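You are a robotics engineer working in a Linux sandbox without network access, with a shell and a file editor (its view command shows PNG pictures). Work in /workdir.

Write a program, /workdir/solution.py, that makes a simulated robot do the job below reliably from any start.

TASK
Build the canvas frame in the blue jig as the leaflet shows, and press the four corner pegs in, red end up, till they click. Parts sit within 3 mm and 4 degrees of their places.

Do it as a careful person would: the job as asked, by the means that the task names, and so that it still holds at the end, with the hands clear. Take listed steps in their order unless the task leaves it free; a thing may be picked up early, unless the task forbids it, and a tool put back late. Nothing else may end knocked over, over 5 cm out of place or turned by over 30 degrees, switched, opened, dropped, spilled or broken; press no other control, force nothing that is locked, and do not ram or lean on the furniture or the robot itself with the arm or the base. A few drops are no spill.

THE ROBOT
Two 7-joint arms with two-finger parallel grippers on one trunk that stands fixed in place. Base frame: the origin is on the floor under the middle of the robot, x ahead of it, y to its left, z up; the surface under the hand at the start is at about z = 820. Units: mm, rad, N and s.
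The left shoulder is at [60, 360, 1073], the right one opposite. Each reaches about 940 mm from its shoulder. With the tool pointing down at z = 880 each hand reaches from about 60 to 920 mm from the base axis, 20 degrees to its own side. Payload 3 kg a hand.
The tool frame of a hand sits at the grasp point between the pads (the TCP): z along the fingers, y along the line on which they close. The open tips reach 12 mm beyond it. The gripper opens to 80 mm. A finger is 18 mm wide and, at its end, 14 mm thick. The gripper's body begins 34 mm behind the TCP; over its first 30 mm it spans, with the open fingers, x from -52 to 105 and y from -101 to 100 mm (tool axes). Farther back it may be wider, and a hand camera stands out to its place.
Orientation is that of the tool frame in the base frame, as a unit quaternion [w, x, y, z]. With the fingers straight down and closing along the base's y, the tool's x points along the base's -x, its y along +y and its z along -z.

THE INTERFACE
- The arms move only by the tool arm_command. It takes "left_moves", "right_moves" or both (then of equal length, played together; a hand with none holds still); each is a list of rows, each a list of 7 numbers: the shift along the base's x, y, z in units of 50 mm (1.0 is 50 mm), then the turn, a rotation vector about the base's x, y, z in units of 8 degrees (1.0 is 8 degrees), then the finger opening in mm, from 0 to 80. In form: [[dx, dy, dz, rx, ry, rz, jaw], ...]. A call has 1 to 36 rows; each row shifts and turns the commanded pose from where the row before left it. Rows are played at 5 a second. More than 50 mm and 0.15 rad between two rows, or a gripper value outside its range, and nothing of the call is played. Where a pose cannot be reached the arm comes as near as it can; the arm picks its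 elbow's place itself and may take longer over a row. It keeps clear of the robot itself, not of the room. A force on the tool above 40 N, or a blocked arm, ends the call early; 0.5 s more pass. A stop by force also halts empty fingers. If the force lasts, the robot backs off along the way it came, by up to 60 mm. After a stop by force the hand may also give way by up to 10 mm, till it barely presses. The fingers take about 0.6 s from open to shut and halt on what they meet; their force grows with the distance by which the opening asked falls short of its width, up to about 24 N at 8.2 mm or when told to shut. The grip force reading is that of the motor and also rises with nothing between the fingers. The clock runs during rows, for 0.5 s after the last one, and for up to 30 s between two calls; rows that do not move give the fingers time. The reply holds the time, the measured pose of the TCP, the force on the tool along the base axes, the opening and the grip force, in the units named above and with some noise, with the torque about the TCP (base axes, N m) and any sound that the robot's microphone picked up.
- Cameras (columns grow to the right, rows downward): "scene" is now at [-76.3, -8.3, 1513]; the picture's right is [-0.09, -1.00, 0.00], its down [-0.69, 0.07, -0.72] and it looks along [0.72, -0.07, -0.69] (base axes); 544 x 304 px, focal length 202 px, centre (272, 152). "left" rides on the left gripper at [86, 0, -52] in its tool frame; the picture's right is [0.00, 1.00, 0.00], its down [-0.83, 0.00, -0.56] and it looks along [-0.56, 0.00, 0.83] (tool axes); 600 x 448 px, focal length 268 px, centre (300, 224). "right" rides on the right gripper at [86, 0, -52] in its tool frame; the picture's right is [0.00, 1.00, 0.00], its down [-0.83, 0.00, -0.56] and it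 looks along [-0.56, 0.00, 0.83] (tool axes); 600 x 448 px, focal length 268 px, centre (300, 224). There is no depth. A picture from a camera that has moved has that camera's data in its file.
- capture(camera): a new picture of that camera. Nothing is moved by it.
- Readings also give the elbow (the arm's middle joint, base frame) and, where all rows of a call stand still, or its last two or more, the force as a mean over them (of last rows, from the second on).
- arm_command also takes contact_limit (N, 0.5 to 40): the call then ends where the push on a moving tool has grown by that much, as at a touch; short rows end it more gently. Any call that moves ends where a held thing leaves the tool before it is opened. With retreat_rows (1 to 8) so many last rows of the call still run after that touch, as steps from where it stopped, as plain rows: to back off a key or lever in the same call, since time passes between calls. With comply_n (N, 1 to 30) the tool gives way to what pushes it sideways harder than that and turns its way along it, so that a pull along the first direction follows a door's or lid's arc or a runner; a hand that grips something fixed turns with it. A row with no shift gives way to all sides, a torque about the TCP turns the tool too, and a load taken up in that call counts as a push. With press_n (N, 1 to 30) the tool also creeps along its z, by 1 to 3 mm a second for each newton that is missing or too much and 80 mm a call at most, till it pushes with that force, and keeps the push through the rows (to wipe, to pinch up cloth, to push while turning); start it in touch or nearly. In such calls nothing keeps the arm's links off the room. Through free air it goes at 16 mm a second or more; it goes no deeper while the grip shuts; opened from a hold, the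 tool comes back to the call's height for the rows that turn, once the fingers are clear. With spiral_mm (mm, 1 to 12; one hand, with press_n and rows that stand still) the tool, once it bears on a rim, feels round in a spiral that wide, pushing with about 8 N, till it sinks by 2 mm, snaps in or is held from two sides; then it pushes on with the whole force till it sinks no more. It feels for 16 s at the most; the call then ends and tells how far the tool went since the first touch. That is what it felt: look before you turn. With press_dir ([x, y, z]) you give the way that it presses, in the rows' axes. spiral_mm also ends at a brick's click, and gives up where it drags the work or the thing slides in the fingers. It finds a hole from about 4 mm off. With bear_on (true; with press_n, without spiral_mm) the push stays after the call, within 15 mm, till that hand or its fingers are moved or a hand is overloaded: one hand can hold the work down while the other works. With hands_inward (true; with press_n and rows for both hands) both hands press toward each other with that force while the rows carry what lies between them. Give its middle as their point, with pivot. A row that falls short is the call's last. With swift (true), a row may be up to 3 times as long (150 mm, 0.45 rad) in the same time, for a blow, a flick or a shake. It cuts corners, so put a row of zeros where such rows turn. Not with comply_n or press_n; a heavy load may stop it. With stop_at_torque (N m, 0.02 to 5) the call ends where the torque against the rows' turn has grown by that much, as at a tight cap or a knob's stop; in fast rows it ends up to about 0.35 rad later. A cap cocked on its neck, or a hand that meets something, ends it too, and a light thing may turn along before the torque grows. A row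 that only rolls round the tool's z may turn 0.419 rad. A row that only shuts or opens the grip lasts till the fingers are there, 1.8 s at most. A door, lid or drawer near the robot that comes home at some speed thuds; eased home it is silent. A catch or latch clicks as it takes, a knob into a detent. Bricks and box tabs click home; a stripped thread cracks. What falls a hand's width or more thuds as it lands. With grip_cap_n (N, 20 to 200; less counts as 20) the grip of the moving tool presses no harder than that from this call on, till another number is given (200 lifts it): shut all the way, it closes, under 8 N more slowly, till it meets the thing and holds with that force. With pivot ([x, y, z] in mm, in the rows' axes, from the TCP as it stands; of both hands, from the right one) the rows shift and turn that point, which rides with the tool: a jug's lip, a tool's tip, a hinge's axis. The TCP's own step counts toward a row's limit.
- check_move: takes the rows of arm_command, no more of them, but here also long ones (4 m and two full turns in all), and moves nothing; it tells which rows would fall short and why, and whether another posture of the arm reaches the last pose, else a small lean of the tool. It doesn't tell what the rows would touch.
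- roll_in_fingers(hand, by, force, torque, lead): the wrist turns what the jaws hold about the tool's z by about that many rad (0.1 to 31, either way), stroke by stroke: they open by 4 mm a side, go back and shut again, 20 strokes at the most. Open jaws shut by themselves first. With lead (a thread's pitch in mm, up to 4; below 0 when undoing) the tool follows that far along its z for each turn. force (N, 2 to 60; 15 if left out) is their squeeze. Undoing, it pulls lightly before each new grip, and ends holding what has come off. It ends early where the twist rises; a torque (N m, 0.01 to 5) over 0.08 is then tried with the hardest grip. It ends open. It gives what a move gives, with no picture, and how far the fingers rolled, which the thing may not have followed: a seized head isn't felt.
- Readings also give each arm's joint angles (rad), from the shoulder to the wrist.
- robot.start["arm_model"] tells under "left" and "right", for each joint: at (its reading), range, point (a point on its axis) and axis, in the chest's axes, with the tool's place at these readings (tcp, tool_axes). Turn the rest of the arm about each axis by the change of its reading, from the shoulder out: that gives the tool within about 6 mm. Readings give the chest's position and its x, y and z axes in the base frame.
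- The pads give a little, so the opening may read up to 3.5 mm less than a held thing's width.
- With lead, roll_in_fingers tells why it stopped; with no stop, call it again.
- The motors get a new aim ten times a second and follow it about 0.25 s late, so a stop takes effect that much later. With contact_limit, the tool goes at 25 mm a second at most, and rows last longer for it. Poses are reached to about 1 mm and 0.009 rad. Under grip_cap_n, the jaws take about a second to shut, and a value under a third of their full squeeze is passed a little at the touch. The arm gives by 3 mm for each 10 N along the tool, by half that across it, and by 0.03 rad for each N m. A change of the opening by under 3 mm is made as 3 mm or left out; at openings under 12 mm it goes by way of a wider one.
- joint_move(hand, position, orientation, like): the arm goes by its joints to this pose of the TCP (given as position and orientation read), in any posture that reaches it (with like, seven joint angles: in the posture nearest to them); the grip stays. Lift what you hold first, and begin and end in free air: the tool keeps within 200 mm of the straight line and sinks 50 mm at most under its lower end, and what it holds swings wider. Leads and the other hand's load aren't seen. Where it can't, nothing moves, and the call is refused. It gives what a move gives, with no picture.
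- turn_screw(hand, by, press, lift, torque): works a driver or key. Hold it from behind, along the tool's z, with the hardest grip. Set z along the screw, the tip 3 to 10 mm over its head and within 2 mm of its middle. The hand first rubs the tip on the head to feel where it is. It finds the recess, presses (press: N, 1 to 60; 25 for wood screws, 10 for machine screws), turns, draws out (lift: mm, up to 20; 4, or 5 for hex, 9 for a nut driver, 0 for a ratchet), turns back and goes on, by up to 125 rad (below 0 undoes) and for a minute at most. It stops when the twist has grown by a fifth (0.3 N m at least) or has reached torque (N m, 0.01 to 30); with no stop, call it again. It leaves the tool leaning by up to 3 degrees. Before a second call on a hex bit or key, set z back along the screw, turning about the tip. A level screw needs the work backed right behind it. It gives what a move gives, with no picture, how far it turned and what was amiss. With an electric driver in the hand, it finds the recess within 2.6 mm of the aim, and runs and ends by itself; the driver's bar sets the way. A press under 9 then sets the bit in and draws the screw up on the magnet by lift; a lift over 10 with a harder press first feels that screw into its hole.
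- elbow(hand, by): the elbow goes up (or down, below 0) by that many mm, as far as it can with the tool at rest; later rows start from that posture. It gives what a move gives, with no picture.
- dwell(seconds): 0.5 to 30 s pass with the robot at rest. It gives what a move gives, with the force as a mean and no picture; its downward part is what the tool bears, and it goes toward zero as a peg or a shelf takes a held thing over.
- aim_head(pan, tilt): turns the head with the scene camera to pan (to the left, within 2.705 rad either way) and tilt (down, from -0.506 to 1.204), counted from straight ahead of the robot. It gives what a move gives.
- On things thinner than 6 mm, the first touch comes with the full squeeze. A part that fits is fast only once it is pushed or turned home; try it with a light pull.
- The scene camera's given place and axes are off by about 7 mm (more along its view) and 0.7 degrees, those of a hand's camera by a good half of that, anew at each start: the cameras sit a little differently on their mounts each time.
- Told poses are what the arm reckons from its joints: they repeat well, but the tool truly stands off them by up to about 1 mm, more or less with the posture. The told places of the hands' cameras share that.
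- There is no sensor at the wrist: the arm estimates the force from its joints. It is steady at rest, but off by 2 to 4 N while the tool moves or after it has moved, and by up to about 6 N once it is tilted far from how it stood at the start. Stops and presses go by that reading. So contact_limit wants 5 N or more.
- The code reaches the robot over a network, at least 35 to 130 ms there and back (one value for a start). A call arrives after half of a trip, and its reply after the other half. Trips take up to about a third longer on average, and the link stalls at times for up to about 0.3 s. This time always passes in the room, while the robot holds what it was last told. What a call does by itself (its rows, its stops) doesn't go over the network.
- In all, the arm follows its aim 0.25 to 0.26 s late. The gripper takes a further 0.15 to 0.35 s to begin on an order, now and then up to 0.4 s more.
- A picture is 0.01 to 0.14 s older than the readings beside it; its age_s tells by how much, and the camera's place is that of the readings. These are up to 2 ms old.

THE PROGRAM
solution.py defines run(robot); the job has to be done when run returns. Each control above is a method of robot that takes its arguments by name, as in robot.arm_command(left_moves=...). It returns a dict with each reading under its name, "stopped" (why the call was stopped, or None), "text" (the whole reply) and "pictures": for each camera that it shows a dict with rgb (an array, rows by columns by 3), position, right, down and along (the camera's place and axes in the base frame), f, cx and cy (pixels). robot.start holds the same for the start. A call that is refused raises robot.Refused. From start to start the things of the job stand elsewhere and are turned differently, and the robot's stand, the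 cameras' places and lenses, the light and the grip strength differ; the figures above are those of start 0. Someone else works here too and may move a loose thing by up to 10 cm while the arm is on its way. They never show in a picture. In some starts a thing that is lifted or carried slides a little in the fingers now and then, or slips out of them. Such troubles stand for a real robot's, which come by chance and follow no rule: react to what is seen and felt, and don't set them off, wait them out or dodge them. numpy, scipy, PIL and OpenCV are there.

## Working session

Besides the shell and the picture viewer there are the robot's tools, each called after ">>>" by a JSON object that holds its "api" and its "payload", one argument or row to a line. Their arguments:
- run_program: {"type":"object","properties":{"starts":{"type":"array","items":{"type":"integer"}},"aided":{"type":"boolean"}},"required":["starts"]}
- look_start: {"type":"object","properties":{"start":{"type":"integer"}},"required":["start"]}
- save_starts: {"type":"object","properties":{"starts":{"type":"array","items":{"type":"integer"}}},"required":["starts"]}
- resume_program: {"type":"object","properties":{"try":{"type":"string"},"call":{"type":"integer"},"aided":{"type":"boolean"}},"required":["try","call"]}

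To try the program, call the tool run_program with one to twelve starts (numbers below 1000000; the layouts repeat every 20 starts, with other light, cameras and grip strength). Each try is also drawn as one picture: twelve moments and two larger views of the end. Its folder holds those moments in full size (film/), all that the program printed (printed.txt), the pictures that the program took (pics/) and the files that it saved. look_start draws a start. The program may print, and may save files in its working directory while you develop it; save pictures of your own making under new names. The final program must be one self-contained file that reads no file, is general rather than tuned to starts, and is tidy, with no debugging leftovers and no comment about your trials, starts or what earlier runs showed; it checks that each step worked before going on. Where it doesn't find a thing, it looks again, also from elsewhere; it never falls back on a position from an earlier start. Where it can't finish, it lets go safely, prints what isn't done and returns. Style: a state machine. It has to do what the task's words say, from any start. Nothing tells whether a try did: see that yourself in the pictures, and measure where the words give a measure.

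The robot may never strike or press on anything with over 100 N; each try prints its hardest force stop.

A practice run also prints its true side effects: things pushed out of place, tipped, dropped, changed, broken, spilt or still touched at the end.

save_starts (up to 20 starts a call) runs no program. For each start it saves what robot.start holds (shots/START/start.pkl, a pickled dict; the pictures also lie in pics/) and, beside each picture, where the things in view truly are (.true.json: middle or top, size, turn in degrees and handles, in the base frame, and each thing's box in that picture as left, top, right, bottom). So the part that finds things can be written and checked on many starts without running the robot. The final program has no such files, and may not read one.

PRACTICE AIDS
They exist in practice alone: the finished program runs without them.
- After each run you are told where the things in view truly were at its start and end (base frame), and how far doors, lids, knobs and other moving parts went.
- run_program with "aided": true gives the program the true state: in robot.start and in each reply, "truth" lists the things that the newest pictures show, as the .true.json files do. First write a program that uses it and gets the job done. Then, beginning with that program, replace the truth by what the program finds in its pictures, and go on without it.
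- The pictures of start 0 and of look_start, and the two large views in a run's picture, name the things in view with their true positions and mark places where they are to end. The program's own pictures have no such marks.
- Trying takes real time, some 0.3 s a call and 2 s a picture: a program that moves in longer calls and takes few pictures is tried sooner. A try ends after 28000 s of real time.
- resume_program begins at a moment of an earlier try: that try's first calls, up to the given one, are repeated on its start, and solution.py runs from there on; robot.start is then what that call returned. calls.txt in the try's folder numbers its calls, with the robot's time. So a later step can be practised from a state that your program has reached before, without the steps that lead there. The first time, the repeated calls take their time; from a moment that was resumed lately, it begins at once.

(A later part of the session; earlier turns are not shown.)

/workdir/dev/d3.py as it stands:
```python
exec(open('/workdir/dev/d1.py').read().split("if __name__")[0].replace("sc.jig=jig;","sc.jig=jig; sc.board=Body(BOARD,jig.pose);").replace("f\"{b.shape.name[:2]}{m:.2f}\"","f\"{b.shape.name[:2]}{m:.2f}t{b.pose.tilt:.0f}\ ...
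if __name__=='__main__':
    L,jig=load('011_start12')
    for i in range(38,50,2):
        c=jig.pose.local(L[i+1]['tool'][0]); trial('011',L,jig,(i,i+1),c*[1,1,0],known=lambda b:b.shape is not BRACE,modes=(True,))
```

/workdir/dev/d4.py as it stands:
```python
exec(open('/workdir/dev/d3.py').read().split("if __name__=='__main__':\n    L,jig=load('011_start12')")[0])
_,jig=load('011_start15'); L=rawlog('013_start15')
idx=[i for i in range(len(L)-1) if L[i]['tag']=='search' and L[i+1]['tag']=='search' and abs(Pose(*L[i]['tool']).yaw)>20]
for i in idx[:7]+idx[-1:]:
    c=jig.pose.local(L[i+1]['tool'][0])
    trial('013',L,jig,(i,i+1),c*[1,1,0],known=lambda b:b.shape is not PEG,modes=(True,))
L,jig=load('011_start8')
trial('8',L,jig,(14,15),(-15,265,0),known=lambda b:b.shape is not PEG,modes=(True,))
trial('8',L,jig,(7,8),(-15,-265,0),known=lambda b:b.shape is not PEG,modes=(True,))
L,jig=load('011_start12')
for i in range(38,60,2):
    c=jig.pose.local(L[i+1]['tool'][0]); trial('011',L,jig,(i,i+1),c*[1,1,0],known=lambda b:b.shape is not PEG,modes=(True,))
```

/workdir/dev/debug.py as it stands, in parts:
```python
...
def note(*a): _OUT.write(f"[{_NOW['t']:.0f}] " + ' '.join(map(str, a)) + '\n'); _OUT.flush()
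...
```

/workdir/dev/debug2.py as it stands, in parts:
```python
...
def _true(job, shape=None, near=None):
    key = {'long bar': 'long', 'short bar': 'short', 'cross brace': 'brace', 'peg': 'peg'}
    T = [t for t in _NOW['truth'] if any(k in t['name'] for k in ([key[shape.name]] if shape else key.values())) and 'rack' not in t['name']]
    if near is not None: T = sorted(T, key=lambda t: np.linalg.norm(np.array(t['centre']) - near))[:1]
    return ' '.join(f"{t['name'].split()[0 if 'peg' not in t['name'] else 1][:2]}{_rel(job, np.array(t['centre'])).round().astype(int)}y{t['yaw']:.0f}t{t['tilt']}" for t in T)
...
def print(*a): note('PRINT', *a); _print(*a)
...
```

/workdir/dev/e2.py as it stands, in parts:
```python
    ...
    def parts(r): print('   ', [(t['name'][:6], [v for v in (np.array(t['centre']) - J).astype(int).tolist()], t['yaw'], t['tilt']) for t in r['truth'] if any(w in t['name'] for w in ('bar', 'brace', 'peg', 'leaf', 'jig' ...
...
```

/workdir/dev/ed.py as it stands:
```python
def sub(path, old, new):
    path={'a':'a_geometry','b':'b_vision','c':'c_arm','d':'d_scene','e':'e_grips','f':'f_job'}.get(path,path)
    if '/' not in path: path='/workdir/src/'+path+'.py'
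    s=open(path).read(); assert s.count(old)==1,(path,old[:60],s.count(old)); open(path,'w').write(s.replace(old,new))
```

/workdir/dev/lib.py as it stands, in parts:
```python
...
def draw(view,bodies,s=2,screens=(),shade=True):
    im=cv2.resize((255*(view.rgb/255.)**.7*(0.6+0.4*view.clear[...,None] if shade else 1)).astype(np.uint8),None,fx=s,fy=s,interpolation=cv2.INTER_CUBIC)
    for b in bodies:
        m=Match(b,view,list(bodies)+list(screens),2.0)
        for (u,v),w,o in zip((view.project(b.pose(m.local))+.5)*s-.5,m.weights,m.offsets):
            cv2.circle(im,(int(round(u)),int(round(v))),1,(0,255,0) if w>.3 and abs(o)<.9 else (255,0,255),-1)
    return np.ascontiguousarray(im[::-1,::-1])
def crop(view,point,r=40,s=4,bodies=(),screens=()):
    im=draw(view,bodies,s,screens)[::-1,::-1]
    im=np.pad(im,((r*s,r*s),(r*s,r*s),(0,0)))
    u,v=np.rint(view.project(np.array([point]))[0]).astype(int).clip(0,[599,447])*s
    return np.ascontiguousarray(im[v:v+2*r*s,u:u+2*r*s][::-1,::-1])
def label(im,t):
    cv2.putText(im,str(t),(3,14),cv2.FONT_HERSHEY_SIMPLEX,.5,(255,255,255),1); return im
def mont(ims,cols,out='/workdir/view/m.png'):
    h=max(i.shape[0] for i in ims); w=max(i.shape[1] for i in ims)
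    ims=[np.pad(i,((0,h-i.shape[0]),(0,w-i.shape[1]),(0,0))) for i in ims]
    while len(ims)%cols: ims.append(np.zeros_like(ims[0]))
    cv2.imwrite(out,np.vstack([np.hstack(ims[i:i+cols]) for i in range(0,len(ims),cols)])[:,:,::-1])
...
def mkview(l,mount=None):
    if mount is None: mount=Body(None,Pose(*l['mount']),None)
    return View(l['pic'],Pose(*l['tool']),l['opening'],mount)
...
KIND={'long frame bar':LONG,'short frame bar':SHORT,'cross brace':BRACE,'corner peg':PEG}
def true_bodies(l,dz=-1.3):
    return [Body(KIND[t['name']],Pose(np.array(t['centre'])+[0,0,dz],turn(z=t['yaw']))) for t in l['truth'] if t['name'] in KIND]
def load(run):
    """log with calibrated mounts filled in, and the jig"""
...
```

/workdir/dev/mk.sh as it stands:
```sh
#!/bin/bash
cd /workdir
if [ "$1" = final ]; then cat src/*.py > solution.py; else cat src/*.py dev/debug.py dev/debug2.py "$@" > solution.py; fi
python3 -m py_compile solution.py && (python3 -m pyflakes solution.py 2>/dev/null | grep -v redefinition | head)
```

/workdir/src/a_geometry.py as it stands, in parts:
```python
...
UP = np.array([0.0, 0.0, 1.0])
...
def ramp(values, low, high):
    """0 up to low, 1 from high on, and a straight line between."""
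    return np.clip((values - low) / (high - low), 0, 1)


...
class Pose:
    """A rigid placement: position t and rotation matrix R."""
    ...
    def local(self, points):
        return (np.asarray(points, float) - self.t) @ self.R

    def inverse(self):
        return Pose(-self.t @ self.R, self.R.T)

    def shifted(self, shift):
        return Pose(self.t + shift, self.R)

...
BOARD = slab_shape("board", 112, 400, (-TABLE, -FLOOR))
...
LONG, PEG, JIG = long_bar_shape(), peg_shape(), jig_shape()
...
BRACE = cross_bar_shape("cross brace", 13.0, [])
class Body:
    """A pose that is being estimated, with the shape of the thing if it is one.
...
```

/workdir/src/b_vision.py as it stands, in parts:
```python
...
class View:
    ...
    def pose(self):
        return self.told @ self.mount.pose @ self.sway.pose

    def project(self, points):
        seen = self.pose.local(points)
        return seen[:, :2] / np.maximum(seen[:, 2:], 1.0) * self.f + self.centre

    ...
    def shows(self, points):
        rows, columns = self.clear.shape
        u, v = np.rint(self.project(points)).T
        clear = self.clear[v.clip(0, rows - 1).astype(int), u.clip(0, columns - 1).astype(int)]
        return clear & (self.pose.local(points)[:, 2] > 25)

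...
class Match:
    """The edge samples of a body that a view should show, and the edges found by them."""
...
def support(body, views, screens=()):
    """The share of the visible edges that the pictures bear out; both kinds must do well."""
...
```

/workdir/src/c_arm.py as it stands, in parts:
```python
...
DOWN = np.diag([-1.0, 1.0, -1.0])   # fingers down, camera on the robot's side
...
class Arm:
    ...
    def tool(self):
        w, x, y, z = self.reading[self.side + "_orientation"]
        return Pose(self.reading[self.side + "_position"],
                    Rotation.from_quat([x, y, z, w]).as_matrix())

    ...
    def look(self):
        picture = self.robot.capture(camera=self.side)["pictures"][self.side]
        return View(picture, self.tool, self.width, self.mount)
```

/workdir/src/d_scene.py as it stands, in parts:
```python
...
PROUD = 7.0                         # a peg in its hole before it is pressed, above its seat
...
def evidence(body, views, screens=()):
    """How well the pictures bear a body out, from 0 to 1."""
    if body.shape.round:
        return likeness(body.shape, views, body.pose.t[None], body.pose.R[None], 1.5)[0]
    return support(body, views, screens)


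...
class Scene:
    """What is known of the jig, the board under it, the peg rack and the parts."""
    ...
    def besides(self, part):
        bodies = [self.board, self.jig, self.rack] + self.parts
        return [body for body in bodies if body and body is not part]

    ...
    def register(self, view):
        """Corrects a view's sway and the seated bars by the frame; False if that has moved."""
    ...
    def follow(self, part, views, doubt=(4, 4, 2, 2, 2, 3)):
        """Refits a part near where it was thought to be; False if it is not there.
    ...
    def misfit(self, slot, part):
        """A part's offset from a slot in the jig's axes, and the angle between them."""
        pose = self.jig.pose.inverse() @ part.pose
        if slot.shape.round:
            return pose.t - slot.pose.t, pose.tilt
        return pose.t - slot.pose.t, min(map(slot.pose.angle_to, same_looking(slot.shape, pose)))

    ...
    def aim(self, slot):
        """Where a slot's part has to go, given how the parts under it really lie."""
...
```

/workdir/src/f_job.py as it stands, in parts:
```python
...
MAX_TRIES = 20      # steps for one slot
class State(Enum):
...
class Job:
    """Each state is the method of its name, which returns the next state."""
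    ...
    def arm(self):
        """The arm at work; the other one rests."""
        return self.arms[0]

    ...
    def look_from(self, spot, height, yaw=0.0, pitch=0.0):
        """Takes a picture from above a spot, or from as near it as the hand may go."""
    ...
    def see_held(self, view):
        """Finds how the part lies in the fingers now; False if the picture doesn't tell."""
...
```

>>> {"api": "run_program", "payload": {
  "starts": [12,0,15],
  "aided": true
}}

```text
start 12: the program ran to its end; ended at 601 s after 353 calls; force stops 0; side effects: none; picture: runs/016_start12/film.png
truly, at the start (base frame, mm): squaring jig middle [671.0, 0.0, 855.0], turned -90.0 degrees; long frame bar middle [593.0, 268.0, 855.0], turned -90.0 degrees; short frame bar middle [671.0, -190.0, 855.0], turned 0.0 degrees; long frame bar middle [668.0, 268.0, 855.0], turned -90.0 degrees; short frame bar middle [671.0, -340.0, 855.0], turned 0.0 degrees; cross brace middle [671.0, -265.0, 855.0], turned 0.0 degrees; corner peg middle [751.0, 345.0, 860.0], turned -90.0 degrees; corner peg middle [751.0, 293.0, 860.0], turned -90.0 degrees; corner peg middle [751.0, 241.0, 860.0], turned -90.0 degrees; corner peg middle [751.0, 189.0, 860.0], turned -90.0 degrees; sponge middle [623.0, -475.0, 838.0]; tube cap middle [588.0, 421.0, 841.0], turned 91.0 degrees; tube cap middle [636.0, 421.0, 841.0], turned 91.0 degrees; frame parts board middle [671.0, 0.0, 837.0], turned -90.0 degrees; tube cap middle [684.0, 421.0, 841.0], turned 91.0 degrees; paint tube middle [588.0, 492.0, 831.0], turned 91.0 degrees
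truly, at the end (base frame, mm): squaring jig middle [671.0, 0.0, 855.0], turned -90.0 degrees; long frame bar middle [597.0, 0.0, 861.0], turned -90.0 degrees; short frame bar middle [671.0, 104.0, 861.0], turned 0.0 degrees; long frame bar middle [745.0, 0.0, 861.0], turned -90.0 degrees; short frame bar middle [670.0, -104.0, 861.0], turned 0.0 degrees; cross brace middle [671.0, 0.0, 861.0], turned 0.0 degrees; corner peg middle [745.0, 104.0, 866.0], turned -90.0 degrees; corner peg middle [745.0, -104.0, 866.0], turned -88.0 degrees; tube cap middle [588.0, 421.0, 841.0], turned 91.0 degrees; paint tube middle [588.0, 492.0, 831.0], turned 91.0 degrees; sponge middle [623.0, -475.0, 838.0]; tube cap middle [636.0, 421.0, 841.0], turned 91.0 degrees; paint tube middle [636.0, 492.0, 831.0], turned 91.0 degrees; paint rag middle [621.0, -598.0, 821.0], its own corners [[553.0, -524.0, 821.0], [549.0, -662.0, 821.0], [687.0, -670.0, 821.0], [690.0, -532.0, 821.0]], 100% lying open; tube cap middle [684.0, 421.0, 841.0], turned 91.0 degrees; paint tube middle [684.0, 492.0, 831.0], turned 91.0 degrees
truly, parts that move: studio bench spare tubes drawer slides from 0 (shut) to 523 (open) mm: 0 at the start, 0 to 0 on the way, 0 at the end; hair dryer power switch turns from 0 (shut) to 50 (open) degrees: -0 at the start, -0 to -0 on the way, -0 at the end
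The frame is built and pegged.

start 0: the program ran to its end; ended at 824 s after 463 calls; force stops 0; side effects: none; picture: runs/016_start0/film.png
truly, at the start (base frame, mm): squaring jig middle [621.0, -50.0, 855.0], turned -90.0 degrees; long frame bar middle [543.0, 218.0, 855.0], turned -90.0 degrees; short frame bar middle [621.0, -240.0, 855.0], turned 0.0 degrees; long frame bar middle [618.0, 218.0, 855.0], turned -90.0 degrees; short frame bar middle [621.0, -390.0, 855.0], turned 0.0 degrees; cross brace middle [621.0, -315.0, 855.0], turned 0.0 degrees; corner peg middle [701.0, 295.0, 860.0], turned -90.0 degrees; corner peg middle [701.0, 243.0, 860.0], turned -90.0 degrees; corner peg middle [701.0, 191.0, 860.0], turned -90.0 degrees; corner peg middle [701.0, 139.0, 860.0], turned -90.0 degrees; filbert brush middle [948.0, 203.0, 964.0], turned 126.0 degrees; muller middle [773.0, 335.0, 872.0], turned -90.0 degrees; round brush middle [938.0, 165.0, 934.0], turned -162.0 degrees; glaze cup middle [843.0, 245.0, 863.0], turned -90.0 degrees; rinsing jar middle [843.0, 135.0, 870.0], turned -90.0 degrees; tube cap middle [634.0, 371.0, 841.0], turned 91.0 degrees
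truly, at the end (base frame, mm): squaring jig middle [621.0, -50.0, 855.0], turned -90.0 degrees; long frame bar middle [547.0, -50.0, 861.0], turned -90.0 degrees; short frame bar middle [621.0, 54.0, 861.0], turned 0.0 degrees; long frame bar middle [695.0, -50.0, 861.0], turned -90.0 degrees; short frame bar middle [621.0, -154.0, 861.0], turned 0.0 degrees; cross brace middle [622.0, -50.0, 861.0], turned 0.0 degrees; corner peg middle [696.0, 54.0, 866.0], turned -91.0 degrees; corner peg middle [695.0, -154.0, 866.0], turned -90.0 degrees; corner peg middle [547.0, -154.0, 866.0], turned -43.0 degrees; paint tube middle [538.0, 442.0, 831.0], turned 91.0 degrees; sponge middle [573.0, -525.0, 838.0]; paint tube middle [586.0, 442.0, 831.0], turned 91.0 degrees; paint tube middle [634.0, 442.0, 831.0], turned 91.0 degrees; paint rag middle [571.0, -648.0, 821.0], its own corners [[503.0, -574.0, 821.0], [499.0, -712.0, 821.0], [637.0, -720.0, 821.0], [640.0, -582.0, 821.0]], 100% lying open; paint dish middle [713.0, 575.0, 830.0], turned -90.0 degrees; muller middle [773.0, 335.0, 872.0], turned -90.0 degrees
truly, parts that move: studio bench spare tubes drawer slides from 0 (shut) to 523 (open) mm: 0 at the start, 0 to 0 on the way, 0 at the end; hair dryer power switch turns from 0 (shut) to 50 (open) degrees: -0 at the start, -0 to -0 on the way, -0 at the end
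The frame is built and pegged.

start 15: the program ran to its end; ended at 761 s after 437 calls; force stops 0; side effects: none; picture: runs/016_start15/film.png
truly, at the start (base frame, mm): squaring jig middle [671.0, 50.0, 855.0], turned -90.0 degrees; long frame bar middle [593.0, 318.0, 855.0], turned -90.0 degrees; short frame bar middle [671.0, -140.0, 855.0], turned 0.0 degrees; long frame bar middle [668.0, 318.0, 855.0], turned -90.0 degrees; short frame bar middle [671.0, -290.0, 855.0], turned 0.0 degrees; cross brace middle [671.0, -215.0, 855.0], turned 0.0 degrees; corner peg middle [751.0, 395.0, 860.0], turned -90.0 degrees; corner peg middle [751.0, 343.0, 860.0], turned -90.0 degrees; corner peg middle [751.0, 291.0, 860.0], turned -90.0 degrees; corner peg middle [751.0, 239.0, 860.0], turned -90.0 degrees; tube cap middle [588.0, 471.0, 841.0], turned 91.0 degrees; tube cap middle [636.0, 471.0, 841.0], turned 91.0 degrees; canvas frame leaflet middle [887.0, -76.0, 963.0], turned -91.0 degrees; tube cap middle [684.0, 471.0, 841.0], turned 91.0 degrees; frame parts board middle [671.0, 50.0, 837.0], turned -90.0 degrees; sponge middle [623.0, -425.0, 838.0]
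truly, at the end (base frame, mm): squaring jig middle [671.0, 50.0, 855.0], turned -90.0 degrees; long frame bar middle [597.0, 50.0, 861.0], turned -90.0 degrees; short frame bar middle [671.0, 154.0, 861.0], turned 0.0 degrees; long frame bar middle [745.0, 50.0, 861.0], turned -90.0 degrees; short frame bar middle [670.0, -54.0, 861.0], turned 0.0 degrees; cross brace middle [671.0, 51.0, 861.0], turned 0.0 degrees; corner peg middle [744.0, 154.0, 866.0], turned -89.0 degrees; corner peg middle [745.0, -54.0, 866.0], turned -90.0 degrees; sponge middle [623.0, -425.0, 838.0]; paint rag middle [621.0, -548.0, 821.0], its own corners [[553.0, -474.0, 821.0], [549.0, -612.0, 821.0], [687.0, -620.0, 821.0], [690.0, -482.0, 821.0]], 100% lying open; studio bench spare tubes drawer middle [633.0, -428.0, 659.0], slid to 0.0 (shut 0.0, open 523.0)
truly, parts that move: studio bench spare tubes drawer slides from 0 (shut) to 523 (open) mm: 0 at the start, 0 to 0 on the way, 0 at the end; hair dryer power switch turns from 0 (shut) to 50 (open) degrees: -0 at the start, -0 to -0 on the way, -0 at the end; studio bench pastels drawer slides from 0 (shut) to 523 (open) mm: 0 at the start, 0 to 0 on the way, 0 at the end; brush washer start button slides from 0 (shut) to 4 (open) mm: -0 at the start, -0 to -0 on the way, -0 at the end; brush washer magnet rotor turns from 0 (shut) to 360 (open) degrees: 0 at the start, 0 to 0 on the way, 0 at the end
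The frame is built and pegged.
```

```bash
cd /workdir; cat > dev/brief.sh <<'E'
#!/bin/bash
# the unusual events of a run
for d in "$@"; do echo "== $d"; grep -E "CHAOS|RECOVER|discover True|nothing more True \['|follow False|held False|shoved|SET_DOWN|REFIND|refound|PRINT|WALL|Traceback|Error|pressed False|grip (SEARCH|LIFT.*(up [01]|lean ([2-9]|1[0-9])))|passed its limit|END|Refused|thud|calib False" $d/out.txt | cut -c1-${W:-170}; done
E
chmod +x dev/brief.sh; dev/brief.sh runs/016_*
```

```text
== runs/016_start0
[72]   follow False long  [ -4.  267.9   3.2] y90.0 t0.7 m0.47 | lo[-33 268   5]y-90t0
[78]   discover True long  [-33.7 268.3   3.3] y89.8 t0.7 m0.77 | lo[-33 268   5]y-90t0
[138] RECOVER near long bar l #71 pic29
[145]   discover True long  [-78.5 206.7  14.9] y90.3 t5.5 m0.83 | lo[-78 207  16]y-90t5
[173]   grip LIFT [-50.5   0.   13.2] up 2 w 73.7 73.2 yaw 0 lean 6
[217]   CHAOS drop at [-10.1  -9.2  48. ]
[217] RECOVER cross brace r #111 pic42
[224]   discover True cross [-10.2 -22.3  24.1] y30.6 t3.8 m0.83 | cr[-10 -22  26]y31t4
[247]   grip LIFT [0. 0. 7.] up 2 w 26.0 25.5 yaw 31 lean 3
[285]   CHAOS drop at [  0.2 105.2  44.2]
[285] RECOVER left short bar r #146 pic53
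[294]   discover True short [ -2.4 104.5  16.8] y5.9 t2.0 m0.90 | sh[ -2 104  18]y6t2
[314]   grip LIFT [0. 0. 7.] up 2 w 32.0 31.5 yaw 6 lean 2
[346]   CHAOS drop at [  -9.5 -257.3   44.2]
[346] RECOVER right short bar r #181 pic64
[353]   discover True short [ -10.7 -284.4    3.3] y29.8 t0.4 m0.93 | sh[ -11 -284    5]y30t0
[405]   grip LIFT [ 0.  0. 13.] up 2 w 12.0 10.8 yaw 0 lean 15
[410]   CHAOS drop at [ 23.6 131.4  54.3]
[410] RECOVER far right peg r #215 pic75
[424]   discover True peg [ 23.1 161.6   0.2] y104.7 t90.0 m0.78 | pe[ 24 161   2]y-167t90
[436]   grip LIFT [8. 0. 0.] up 0 w 12.0 10.5 yaw -78 lean 0
[444] SET_DOWN far right peg l #232 pic80
[466]   grip LIFT [ 0.  0. 13.] up 2 w 12.0 10.8 yaw 0 lean 15
[518]   grip LIFT [11.  0.  6.] up 0 w 12.0 10.5 yaw 0 lean 40
[524]   CHAOS drop at [-79.5  72.1  53.9]
[524] RECOVER near right peg l #276 pic92
[533]   discover True peg [-46.8  78.2  13.9] y146.2 t124.4 m0.72 | pe[-46  78  15]y42t124
[546]   shoved True peg [-46.8  78.2  13.9] y146.2 t124.4 [ 31.1 -31.1  -0. ] at [-52.8  88.2  36.7]
[551]   discover True peg [-21.9  52.9   6.2] y116.0 t90.0 m0.73 | pe[-23  53   8]y32t90
[562]   grip LIFT [8. 0. 0.] up 0 w 28.0 27.3 yaw 34 lean 0
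[563]   held False m0.15 [0. 0. 0.] [0. 0. 0.] w 27.3 | err[ 0.   0.5 -0.7] t90
[566] SET_DOWN near right peg l #301 pic99
[566]   held False m0.08 [0. 0. 0.] [0. 0. 0.] w 27.3 | err[ 0.   0.5 -0.7] t90
[596]   grip LIFT [8. 0. 0.] up 0 w 12.0 10.5 yaw -59 lean 0
[603] SET_DOWN near right peg l #320 pic105
[626]   grip LIFT [11.  0.  6.] up 0 w 12.0 10.8 yaw -1 lean 40
[634] SET_DOWN near right peg l #336 pic110
[696]   CHAOS drop at [ 27.7 138.8  53.7]
[696] RECOVER far left peg l #377 pic121
[704]   discover True peg [ 15.2 147.    8.1] y-0.0 t0.0 m0.89 | pe[ 15 147  10]y-91t0
[755]   CHAOS drop at [ 14.5 286.4  54.4]
[755] RECOVER near left peg l #418 pic132
[763]   discover True peg [ 19.2 291.7   8.1] y-0.0 t0.0 m0.88 | pe[ 20 291  10]y-90t0
[803]   follow False peg [-73.7 104.7  15.9] y0.0 t0.0 m0.34 | pe[-74 104  16]y-105t1
[805]   END lo[-74   0  11]y-90t0 sh[  0 104  11]y0t0 lo[74  0 11]y-90t0 sh[   0 -103   11]y0t0 cr[ 1  0 11]y0t0 pe[ 75 104  16]y-91t1 pe[  74 -104   16]y-90t1 pe[ -74 -1
[824] PRINT The frame is built and pegged.
[824] WALL 22:48:20 1331 cpu 143 {'capture': 154, 'arm_command': 1030, 'dwell': 15}
== runs/016_start12
[146]   CHAOS drop at [-8.9 -9.9 43.8]
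[146] RECOVER cross brace r #88 pic31
[153]   discover True cross [ -2.1 -35.8  20.4] y31.9 t21.0 m0.83 | cr[ -2 -36  21]y33t20
[176]   grip LIFT [0. 0. 7.] up 2 w 26.0 25.4 yaw 32 lean 8
[211]   CHAOS drop at [  0.9 103.5  44.4]
[211] RECOVER left short bar r #122 pic42
[225]   discover True short [ -2.9 104.   16. ] y23.5 t1.7 m0.88 | sh[ -3 104  17]y24t2
[250]   grip LIFT [0. 0. 7.] up 2 w 32.0 31.4 yaw 23 lean 2
[251] RECOVER left short bar l #137 pic46
[260]   discover True short [ -5.4 110.8  16.4] y19.4 t1.7 m0.90 | sh[ -5 111  17]y20t2
[284]   grip LIFT [0. 0. 7.] up 2 w 32.0 31.5 yaw 19 lean 2
[321]   CHAOS drop at [   0.1 -104.8   44.1]
[321] RECOVER right short bar r #173 pic57
[329]   discover True short [   2.2 -104.6   16.7] y6.6 t1.8 m0.89 | sh[   2 -105   17]y7t2
[351]   grip LIFT [0. 0. 7.] up 2 w 32.0 31.5 yaw 6 lean 2
[379]   grip LIFT [ 0.  0. 13.] up 2 w 12.0 10.9 yaw 0 lean 15
[387]   CHAOS drop at [  6.1 -38.6  53.9]
[387] RECOVER far right peg l #209 pic68
[395]   discover True peg [ -2.4 -29.4  14.2] y-0.0 t0.0 m0.89 | pe[ -3 -29  15]y-90t0
[456]   CHAOS drop at [-30.6  69.6  54.1]
[456] RECOVER near right peg l #251 pic79
[463]   discover True peg [-31.4  72.6  14.1] y-0.0 t0.0 m0.86 | pe[-31  72  15]y-90t0
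[477] RECOVER near right peg l #267 pic84
[485]   discover True peg [-51.9  -8.1  32. ] y-0.0 t0.0 m0.87 | pe[-52  -8  33]y-101t0
[595]   END lo[-74   0  10]y-90t0 sh[  0 104  10]y0t0 lo[74  0 10]y-90t0 sh[  -1 -104   10]y0t0 cr[ 0  0 10]y0t0 pe[-74 104  15]y-90t1 pe[ 74 104  15]y-90t0 pe[ -74 -104 
[601] PRINT The frame is built and pegged.
[601] WALL 22:48:22 1010 cpu 105 {'capture': 113, 'arm_command': 784, 'dwell': 12}
== runs/016_start15
[133]   held False m0.22 [0. 0. 0.] [0. 0. 0.] w 25.2 | err[-0.7  0.4  0.3] t0
[133] SET_DOWN cross brace r #84 pic31
[133]   held False m0.23 [0. 0. 0.] [0. 0. 0.] w 25.2 | err[-0.7  0.4  0.3] t0
[153]   held False m0.14 [0. 0. 0.] [0. 0. 0.] w 25.2 | err[ 0.7 -0.2  0.1] t0
[153] SET_DOWN cross brace r #98 pic36
[153]   held False m0.15 [0. 0. 0.] [0. 0. 0.] w 25.2 | err[ 0.7 -0.2  0.1] t0
[174]   held False m0.22 [0. 0. 0.] [0. 0. 0.] w 25.2 | err[0.  0.3 1.1] t0
[174] SET_DOWN cross brace r #113 pic41
[174]   held False m0.08 [0. 0. 0.] [0. 0. 0.] w 25.2 | err[0.  0.3 1.1] t0
[193]   grip LIFT [0. 0. 7.] up 2 w 26.0 25.2 yaw 0 lean 2
[194]   held False m0.04 [0. 0. 0.] [0. 0. 0.] w 25.2 | err[ 0.6 -0.1  0.3] t1
[194] SET_DOWN cross brace r #127 pic46
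[194]   held False m0.07 [0. 0. 0.] [0. 0. 0.] w 25.2 | err[ 0.6 -0.1  0.3] t1
[220]   CHAOS drop at [ -9.9 -96.6  45.8]
[220] RECOVER cross brace r #142 pic51
[227]   discover True cross [  -2.6 -122.8   17.3] y37.0 t3.1 m0.63 | cr[  -2 -123   16]y37t3
[251]   grip LIFT [0. 0. 7.] up 2 w 26.0 25.4 yaw 37 lean 7
[258] RECOVER cross brace r #158 pic56
[265]   discover True cross [ -8.7 -68.7  12.8] y50.5 t2.7 m0.81 | cr[ -9 -69  12]y50t2
[289]   grip LIFT [0. 0. 7.] up 2 w 26.0 25.2 yaw 50 lean 3
[290]   held False m0.23 [0. 0. 0.] [0. 0. 0.] w 25.2 | err[-0.4  0.6 -0.2] t2
[290] SET_DOWN cross brace r #173 pic61
[290]   held False m0.24 [0. 0. 0.] [0. 0. 0.] w 25.2 | err[-0.4  0.6 -0.2] t2
[310]   grip LIFT [0. 0. 7.] up 2 w 26.0 25.4 yaw 50 lean 6
[323]   held False m0.45 [-0.1  0.  -0.1] [0.  0.5 0.2] w 25.4 | err[ 0.  -0.4 -0.3] t2
[326]   held False m0.43 [-0.1  0.  -0.1] [0.  0.5 0.2] w 25.4 | err[-0.8  0.6 -0.5] t2
[329]   held False m0.45 [-0.1  0.  -0.1] [0.  0.5 0.2] w 25.4 | err[-0.7 -0.3 -0.9] t3
[364]   CHAOS drop at [ -9.9 -69.   48.2]
[364] RECOVER left short bar l #214 pic74
[370]   discover True short [ -13.1 -116.    16.3] y154.1 t22.3 m0.86 | sh[ -13 -116   17]y-23t22
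[394]   grip LIFT [0. 0. 7.] up 2 w 32.0 31.5 yaw -25 lean 8
[396] RECOVER left short bar l #228 pic78
[409]   discover True short [ -16.4 -117.4   17.5] y151.9 t19.2 m0.74 | sh[ -16 -118   17]y-25t17
[438]   grip LIFT [0. 0. 7.] up 2 w 32.0 31.3 yaw -27 lean 8
[476]   CHAOS drop at [ -10.  -246.7   45.1]
[476] RECOVER right short bar r #265 pic89
[482]   discover True short [ -10.  -277.4    4.9] y29.4 t0.5 m0.80 | sh[ -10 -278    4]y29t0
[539]   grip LIFT [ 0.  0. 13.] up 2 w 12.0 10.7 yaw 0 lean 15
[636]   CHAOS drop at [-10.4 209.   54.3]
[636] RECOVER far left peg l #352 pic112
[643]   discover True peg [-10.5 216.7   8. ] y-0.0 t0.0 m0.86 | pe[-10 217   9]y-90t0
[695] RECOVER near left peg l #392 pic123
[703]   discover True peg [-23.7 233.6   8. ] y-0.0 t0.0 m0.83 | pe[-24 233   9]y-103t0
[741]   follow False peg [-75.  104.8  15.5] y-0.1 t0.0 m0.39 | pe[-74 104  15]y-104t1
[743]   END lo[-74   0  10]y-90t0 sh[  0 104  10]y0t0 lo[74  0 10]y-90t0 sh[  -1 -104   10]y0t0 cr[ 0  1 10]y0t0 pe[ 73 104  15]y-89t2 pe[  74 -104   15]y-90t0
[761] PRINT The frame is built and pegged.
[761] WALL 22:48:21 1249 cpu 149 {'capture': 152, 'arm_command': 945, 'dwell': 11}
```

```bash
cd /workdir; cat > dev/k1.py <<'E'
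exec(open('/workdir/dev/lib.py').read())
L,jig=load('016_start15')
ims=[]
for i in (30,35,45,50):
    v=mkview(L[i]); b=[b for b in true_bodies(L[i]) if b.shape is BRACE][0]
    b.pose=v.tool@Pose((0,0,7),DOWN).inverse()
    m=Match(b,v,[],2.0); print(i,L[i]['tag'],support(b,[v]),len(m.kept),BRACE.main[m.kept].sum(),m.borne[BRACE.main[m.kept]].mean(),m.borne[~BRACE.main[m.kept]].mean())
    ims.append(label(draw(v,[b],1),i))
for i in (-2,-1):
    v=mkview(L[i]); ims.append(label(draw(v,[],1),i))
mont(ims,2)
E
python3 dev/k1.py
```

```text
30 lift 0.0 81 81 0.6075730797691719 nan
35 lift 0.0 81 81 0.581329122380572 nan
45 lift 0.0 81 81 0.5426494868753743 nan
50 lift 0.0 81 81 0.3541646369012343 nan/workdir/dev/k1.py:7: RuntimeWarning: Mean of empty slice.
  m=Match(b,v,[],2.0); print(i,L[i]['tag'],support(b,[v]),len(m.kept),BRACE.main[m.kept].sum(),m.borne[BRACE.main[m.kept]].mean(),m.borne[~BRACE.main[m.kept]].mean())
numpy/_core/_methods.py:144: RuntimeWarning: invalid value encountered in scalar divide
  ret = ret.dtype.type(ret / rcount)
```

View /workdir/view/m.png

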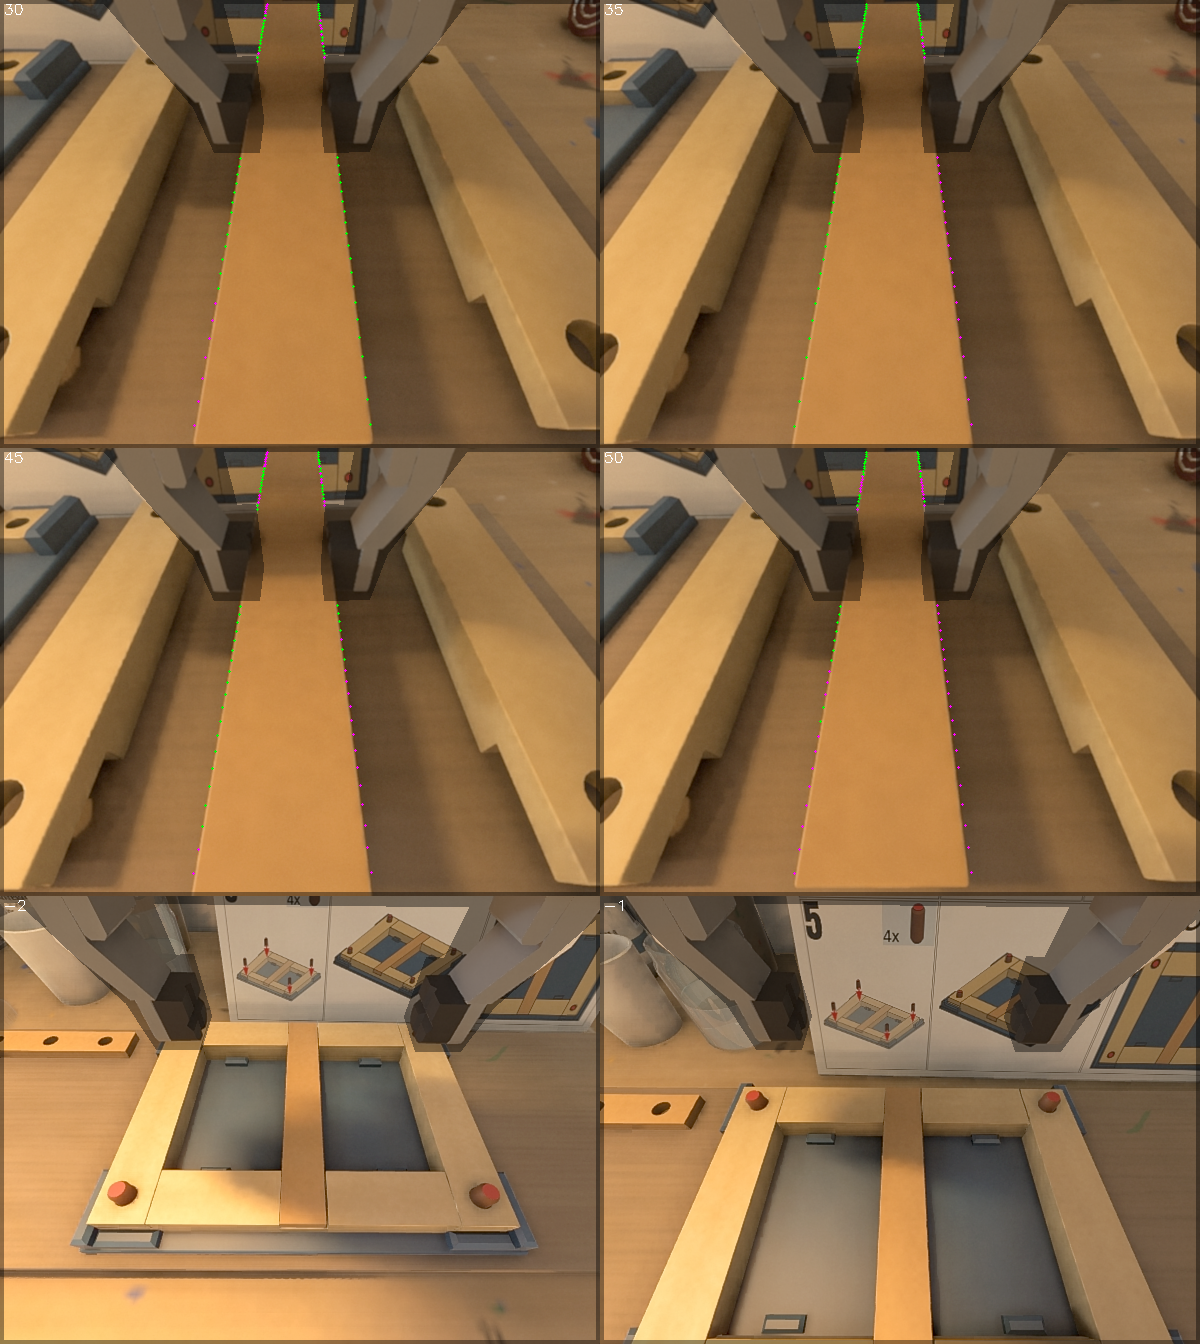

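```bash
cd /workdir; cat > dev/k2.py <<'E'
exec(open('/workdir/dev/lib.py').read())
ims=[]
for run in ('016_start15','016_start0','016_start12'):
    L,jig=load(run)
    for l in [l for l in L if l['tag']=='inspect']:
        v=mkview(l); sc=Scene(); sc.jig=jig; sc.board=Body(BOARD,jig.pose)
        for s in sc.slots:
            s.part=Body(s.shape,jig.pose@s.pose); sc.parts.append(s.part)
        sc.register(v); x=jig.pose.local(v.tool.t)[0]
        for s in sc.slots[5:]:
            if s.pose.t[0]*x>0:
                b=s.part; b.pose=sc.aim(s).shifted(-PROUD*UP)
                e=[evidence(Body(PEG,b.pose.shifted(dz*UP)),[v]) for dz in (-2,0,2,4,7)]
                su=[support(Body(PEG,b.pose.shifted(dz*UP)),[v],sc.besides(b)) for dz in (-2,0,2,4,7)]
                r=sc.follow(b,[v],(0.5,0.5,3,1,1,1))
                print(run,s.name,np.round(e,2),np.round(su,2),r,sc.misfit(s,b)[0])
                ims.append(crop(v,b.pose.t+8*UP,25,4,[b],sc.besides(b)))
mont(ims,6)
E
python3 dev/k2.py
```

```text
016_start15 near right peg [0.83 0.89 0.89 0.47 0.2 ] [0.21 0.51 0.33 0.32 0.23] True [-0.68  0.46  0.26]
016_start15 near left peg [0.45 0.41 0.33 0.2  0.18] [0.28 0.68 0.28 0.26 0.23] False [-0.39  0.36 -0.  ]
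016_start15 far right peg [0.63 0.83 0.66 0.2  0.14] [0.24 0.61 0.39 0.41 0.49] True [-0.33 -0.17  0.1 ]
016_start15 far left peg [0.83 0.9  0.71 0.27 0.16] [0.33 0.78 0.45 0.47 0.49] True [-0.12  0.55 -0.34]
016_start0 near right peg [0.88 0.9  0.9  0.42 0.19] [0.19 0.67 0.43 0.4  0.15] True [-0.57  0.41  0.09]
016_start0 near left peg [0.37 0.34 0.26 0.18 0.12] [0.42 0.73 0.36 0.21 0.23] False [0.22 0.28 0.  ]
016_start0 far right peg [0.73 0.88 0.69 0.27 0.18] [0.24 0.78 0.46 0.48 0.47] True [ 0.09 -0.01 -0.06]
016_start0 far left peg [0.81 0.89 0.75 0.26 0.19] [0.34 0.69 0.4  0.36 0.34] True [ 0.38  0.44 -0.13]
016_start12 near right peg [0.76 0.9  0.9  0.71 0.2 ] [0.31 0.46 0.43 0.29 0.22] True [-0.55 -0.3   0.5 ]
016_start12 near left peg [0.77 0.78 0.73 0.3  0.19] [0.16 0.71 0.27 0.44 0.32] True [0.19 0.05 0.04]
016_start12 far right peg [0.69 0.9  0.87 0.28 0.18] [0.17 0.71 0.48 0.46 0.4 ] True [-0.4  -0.11  0.17]
016_start12 far left peg [0.65 0.86 0.89 0.26 0.2 ] [0.27 0.62 0.43 0.42 0.42] True [0.44 0.4  0.54]
```

View /workdir/view/m.png

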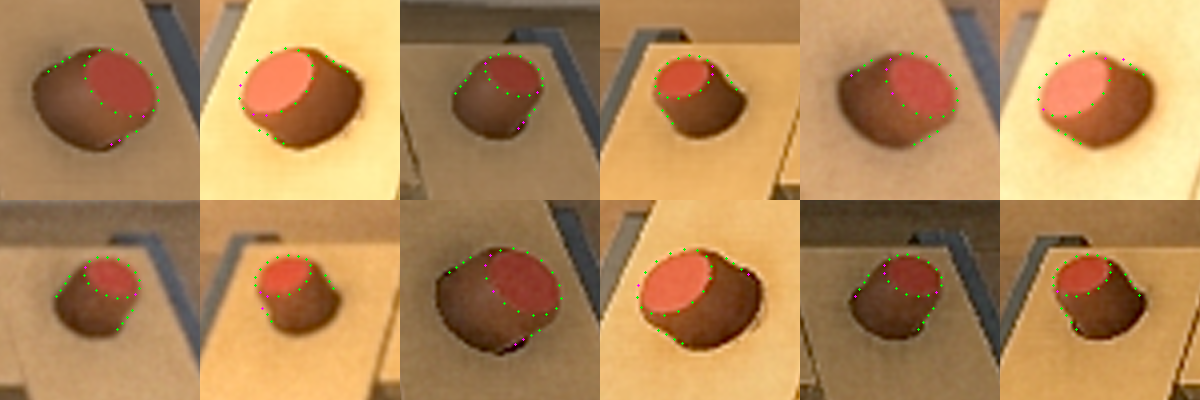

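```bash
cd /workdir; cat > dev/k3.py <<'E'
exec(open('/workdir/dev/lib.py').read())
for run in ('016_start15','016_start0','016_start12','014_start16','011_start8','008_start3','008_start5','008_start11','008_start19'):
    L,jig=load(run); P=[];B=[]
    for l in L[10::2]:
        v=mkview(l); T=true_bodies(l); tt=[t for t in l['truth'] if t['name'] in KIND]
        for b,t in zip(T,tt):
            if t['tilt']>3 or b.shape not in (PEG,BRACE): continue
            pts=b.pose([(0,0,14)] if b.shape is PEG else [(x,0,9) for x in range(-80,81,20)])
            pts=pts[v.shows(pts)]
            for u,w in np.rint(v.project(pts)).astype(int): (P if b.shape is PEG else B).append(np.r_[v.smooth[w,u],v.redness[w,u]])
    P,B=np.array(P),np.array(B)
    f=lambda A:(len(A),np.percentile(A[:,3],[2,10,50,90,100]).round(2),A[:,:3].mean(0).round()) if len(A) else None
    print(run,'peg',f(P[P[:,0]<245]),'\n     sat',f(P[P[:,0]>=245]),'\n   brace',f(B[B[:,0]<245]),'\n     sat',f(B[B[:,0]>=245]))
E
python3 dev/k3.py
```

```text
016_start15 peg (54, array([0.73, 0.95, 1.2 , 1.29, 1.33]), array([157.,  46.,  26.], dtype=float32)) 
     sat (1, array([1.28, 1.28, 1.28, 1.28, 1.28]), array([252.,  65.,  34.], dtype=float32)) 
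   brace (300, array([0.43, 0.45, 0.5 , 0.52, 0.57]), array([169., 101.,  42.], dtype=float32)) 
     sat (28, array([0.38, 0.41, 0.46, 0.5 , 0.51]), array([252., 158.,  68.], dtype=float32))
016_start0 peg (72, array([0.54, 0.72, 1.17, 1.26, 1.32]), array([165.,  52.,  31.], dtype=float32)) 
     sat (24, array([0.64, 1.05, 1.21, 1.28, 1.33]), array([250.,  75.,  43.], dtype=float32)) 
   brace (201, array([0.41, 0.44, 0.47, 0.5 , 0.55]), array([185., 113.,  56.], dtype=float32)) 
     sat (20, array([0.32, 0.32, 0.41, 0.47, 0.51]), array([253., 168.,  81.], dtype=float32))
016_start12 peg (73, array([0.69, 0.83, 1.16, 1.3 , 1.34]), array([138.,  43.,  22.], dtype=float32)) 
     sat (1, array([1.15, 1.15, 1.15, 1.15, 1.15]), array([250.,  75.,  43.], dtype=float32)) 
   brace (183, array([0.41, 0.43, 0.49, 0.53, 0.88]), array([154.,  92.,  40.], dtype=float32)) 
     sat (29, array([0.31, 0.32, 0.4 , 0.5 , 0.51]), array([254., 167.,  70.], dtype=float32))
014_start16 peg (58, array([0.9 , 0.99, 1.18, 1.32, 1.39]), array([186.,  55.,  34.], dtype=float32)) 
     sat None 
   brace (149, array([0.4 , 0.47, 0.52, 0.55, 0.58]), array([173., 101.,  45.], dtype=float32)) 
     sat None
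011_start8 peg (44, array([0.61, 0.89, 1.17, 1.29, 1.32]), array([168.,  52.,  29.], dtype=float32)) 
     sat (4, array([1.09, 1.09, 1.18, 1.29, 1.3 ]), array([249.,  72.,  41.], dtype=float32)) 
   brace (128, array([0.36, 0.38, 0.44, 0.47, 0.5 ]), array([156., 100.,  47.], dtype=float32)) 
     sat (8, array([0.33, 0.34, 0.37, 0.41, 0.41]), array([253., 173.,  85.], dtype=float32))
008_start3 peg (14, array([1.11, 1.13, 1.26, 1.32, 1.34]), array([193.,  52.,  30.], dtype=float32)) 
     sat None 
   brace (42, array([0.42, 0.43, 0.46, 0.5 , 0.51]), array([156.,  96.,  48.], dtype=float32)) 
     sat None
008_start5 peg (11, array([0.97, 1.04, 1.19, 1.25, 1.31]), array([204.,  61.,  37.], dtype=float32)) 
     sat (3, array([1.05, 1.07, 1.21, 1.21, 1.22]), array([249.,  74.,  46.], dtype=float32)) 
   brace (44, array([0.39, 0.4 , 0.43, 0.46, 0.48]), array([160., 102.,  52.], dtype=float32)) 
     sat None
008_start11 peg (8, array([1.06, 1.06, 1.21, 1.24, 1.27]), array([191.,  55.,  33.], dtype=float32)) 
     sat (6, array([1.19, 1.19, 1.29, 1.31, 1.32]), array([250.,  66.,  39.], dtype=float32)) 
   brace (43, array([0.47, 0.48, 0.5 , 0.52, 0.53]), array([151.,  90.,  43.], dtype=float32)) 
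     sat None
008_start19 peg (16, array([1.01, 1.05, 1.23, 1.28, 1.36]), array([201.,  57.,  32.], dtype=float32)) 
     sat (1, array([1.23, 1.23, 1.23, 1.23, 1.23]), array([249.,  69.,  40.], dtype=float32)) 
   brace (42, array([0.42, 0.42, 0.48, 0.52, 0.54]), array([161.,  98.,  49.], dtype=float32)) 
     sat None
```

```bash
cd /workdir/dev; cat > /tmp/e.py <<'E'
from ed import sub
sub('b','''        self.redness = np.log(red / green)
''','''        self.redness = np.log(red / green)
        overexposed = ramp(red, 250, 258) * ramp(self.redness, 0.53, 0.62)
        self.redness += 0.4 * overexposed
''')
sub('e','''    """Bars are taken across; a long one is better taken by one of its two blocks, end to end."""
''','''    """Bars are taken across, a little toward the camera so that it sees their end.

    A long one is better taken by one of its two blocks, end to end.
    """
''')
sub('e','''        cost = abs(x) / 5 + 23 - gap - depth + 10 * (shape is LONG)
''','''        best_x = 20 if yaw else -20
        cost = abs(x - best_x) / 5 + 22 - gap - depth + 10 * (shape is LONG)
''')
sub('f','''        if not self.see_held(arm.look()) and grip.final and self.slot.tries < MAX_TRIES / 2:
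            return State.SET_DOWN
''','''        if not self.see_held(arm.look()) and grip.final and self.slot.regrips < MAX_REGRIPS:
            self.slot.regrips += 1
            return State.SET_DOWN
''')
sub('f','''MAX_TRIES = 20      # steps for one slot
''','''MAX_TRIES = 20      # steps for one slot
MAX_REGRIPS = 2     # how often a part is put back because its place in the fingers is unclear
''')
sub('d','''        self.tries = 0
''','''        self.tries = self.regrips = 0
''')
E
PYTHONPATH=. python3 /tmp/e.py; cd ..; python3 dev/k2.py | grep "near left"; python3 dev/d4.py | head -12; sed -n '/APPROACH cross brace/,/RELEASE/p' runs/016_start12/out.txt | cut -c1-150 | sed -n '12,50p'
```

```text
016_start15 near left peg [0.9  0.84 0.79 0.22 0.18] [0.28 0.68 0.28 0.26 0.23] True [-0.26  0.37  0.01]
016_start0 near left peg [0.9  0.87 0.62 0.18 0.12] [0.42 0.73 0.36 0.21 0.23] True [ 0.16  0.37 -0.31]
016_start12 near left peg [0.77 0.78 0.73 0.3  0.19] [0.16 0.71 0.27 0.44 0.32] True [0.19 0.05 0.04]
013 (3, 4) pe0.84t0X[-50  80  20] /pe0.20t7X | 2s
013 (14, 15) pe0.87t0(0.8) pe0.87t0(1.7) pe0.87t0(4.0) /pe0.24t99X | 4s
013 (25, 26) pe0.85t0(0.6) /pe0.19t12X | 2s
013 (27, 28) pe0.85t0(0.8) /pe0.15t7X | 2s
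013 (29, 30) pe0.88t0(1.4) pe0.87t0(2.9) pe0.75t0(2.1) /pe0.34t6X | 4s
013 (31, 32) pe0.87t0(1.8) /pe0.17t11X | 2s
013 (33, 34) pe0.86t0(0.4) /pe0.15t5X | 2s
013 (112, 113) pe0.85t0(1.5) pe0.71t90(1.0) /pe0.30t134X | 2s
8 (14, 15) pe0.87t0(1.3) pe0.87t0(0.8) pe0.87t0(1.0) pe0.88t0(1.5) / | 4s
8 (7, 8) /pe0.14t11X | 1s
011 (38, 39) /pe0.18t7X | 1s
011 (40, 41) /pe0.24t3X | 1s
[153]   discover True cross [ -2.1 -35.8  20.4] y31.9 t21.0 m0.83 | cr[ -2 -36  21]y33t20
[153]   nothing more True []
[153]   ALL lo[-74   0  10]y-90t0 sh[   0 -190    4]y0t0 lo[74  0 10]y-90t0 sh[   0 -340    4]y0t0 cr[ -2 -36  21]y33t20 pe[ 80 345   9]y-90t0 pe[ 80 
[153] APPROACH cross brace r #94 pic33
[169]   follow True cross [ -2.2 -35.7  20.2] y31.9 t21.2 m0.90 | cr[ -2 -36  21]y33t20
[171]   follow True cross [ -2.1 -35.7  20.4] y31.9 t21.2 m0.85 | cr[ -2 -36  21]y33t20
[171] GRASP cross brace r #98 pic35
[176]   grip LIFT [0. 0. 7.] up 2 w 26.0 25.4 yaw 32 lean 8
[176] LIFT cross brace r #101 pic35
[178]   held True m0.79 [-0.3  0.1  1.6] [0.  0.5 0. ] w 25.4 | err[-0.5 -0.5 -1.2] t6
[178] CARRY cross brace r #103 pic36
[183]   carried cross [-0.3  0.8 40.6] y0.4 t0.1 aside False yaw 0 lean 0
[183] INSERT cross brace r #104 pic36
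[183]   held True m0.80 [ 0.1 -0.   2.6] [0.1 0.2 0.1] w 25.3 | err[-0.4  0.8 -0.6] t1
[183]   sight miss [  0.3  -0.8 -28.7] [-0.  -0.4 -0.5] goal [0.  0.  9.3]
[185]   held True m0.80 [ 0.1 -0.1  2.6] [0.1 0.1 0.2] w 25.3 | err[ 0.1 -0.2 -0.7] t1
[185]   sight miss [ -0.    0.1 -12.6] [ 0.  -0.4  0. ] goal [ 0.2 -0.2  9.4]
[188]   lowered [ 0.3 -0.1  9. ] miss [-0.1 -0.  -2.7] [-0.1 -0.2 -0.1] F [0.0, -0.8, 1.8] | cr[ 0  0 10]y0t0
[188] RELEASE cross brace r #109 pic38Traceback (most recent call last):
  File "/workdir/dev/d4.py", line 12, in <module>
    c=jig.pose.local(L[i+1]['tool'][0]); trial('011',L,jig,(i,i+1),c*[1,1,0],known=lambda b:b.shape is not PEG,modes=(True,))
                                         ~~~~~^^^^^^^^^^^^^^^^^^^^^^^^^^^^^^^^^^^^^^^^^^^^^^^^^^^^^^^^^^^^^^^^^^^^^^^^^^^^^^^
  File "<string>", line 19, in trial
BrokenPipeError: [Errno 32] Broken pipe
Exception ignored on flushing sys.stdout:
BrokenPipeError: [Errno 32] Broken pipe
```

```bash
cd /workdir; sed -n '113,117p' runs/011_start12/calls.txt; sed -n '120,123p' runs/014_start0/calls.txt
cat > dev/stop5.py <<'E'

_choose = Job.choose
def _choose5(self):
    state = _choose(self)
    if self.slot and self.slot.shape is PEG:
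        self.look_from(self.scene.jig.pose.t, 150); note('  END', _true(self)); return State.FINISH
    return state
Job.choose = _choose5
_res = Job.find_jig
def _res2(self):
    r = _res(self); self.hint = self.arm.tool.t
    self.scene.parts = [p for p in self.scene.parts if p.shape is not BRACE]
    return r
Job.find_jig = _res2
E
python3 dev/mkresume.py 011_start12 116 > dev/_r12.py; python3 dev/mkresume.py 014_start0 122 > dev/_r0.py; grep "for n, c" dev/_r12.py dev/_r0.py; dev/mk.sh dev/_r12.py dev/stop5.py
```

```text
113 157.2 s arm_command
114 158.6 s arm_command
115 160.2 s dwell
116 161.5 s arm_command
117 163.5 s arm_command
120 221.2 s arm_command
121 222.8 s dwell
122 224.0 s arm_command
123 226.6 s arm_command
dev/_r12.py:    for n, c, yaw in [('BRACE', [671.0, -265.0, 877.0], 0.0), ('LONG', [597.0, 0.0, 861.0], -90.0), ('LONG', [745.0, 0.0, 861.0], -90.0), ('SHORT', [671.0, -190.0, 855.0], 0.0), ('SHORT', [671.0, -340.0, 855.0], 0.0), ('PEG', [751.0, 345.0, 860.0], -90.0), ('PEG', [751.0, 293.0, 860.0], -90.0), ('PEG', [751.0, 241.0, 860.0], -90.0), ('PEG', [751.0, 189.0, 860.0], -90.0)]:
dev/_r0.py:    for n, c, yaw in [('BRACE', [621.0, -315.0, 876.0], 0.0), ('PEG', [701.0, 295.0, 860.0], -90.0), ('PEG', [701.0, 243.0, 860.0], -90.0), ('PEG', [701.0, 191.0, 860.0], -90.0), ('PEG', [701.0, 139.0, 860.0], -90.0), ('SHORT', [621.0, -240.0, 855.0], 0.0), ('SHORT', [621.0, -390.0, 855.0], 0.0), ('LONG', [547.0, -50.0, 861.0], -90.0), ('LONG', [695.0, -50.0, 861.0], -90.0)]:
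```

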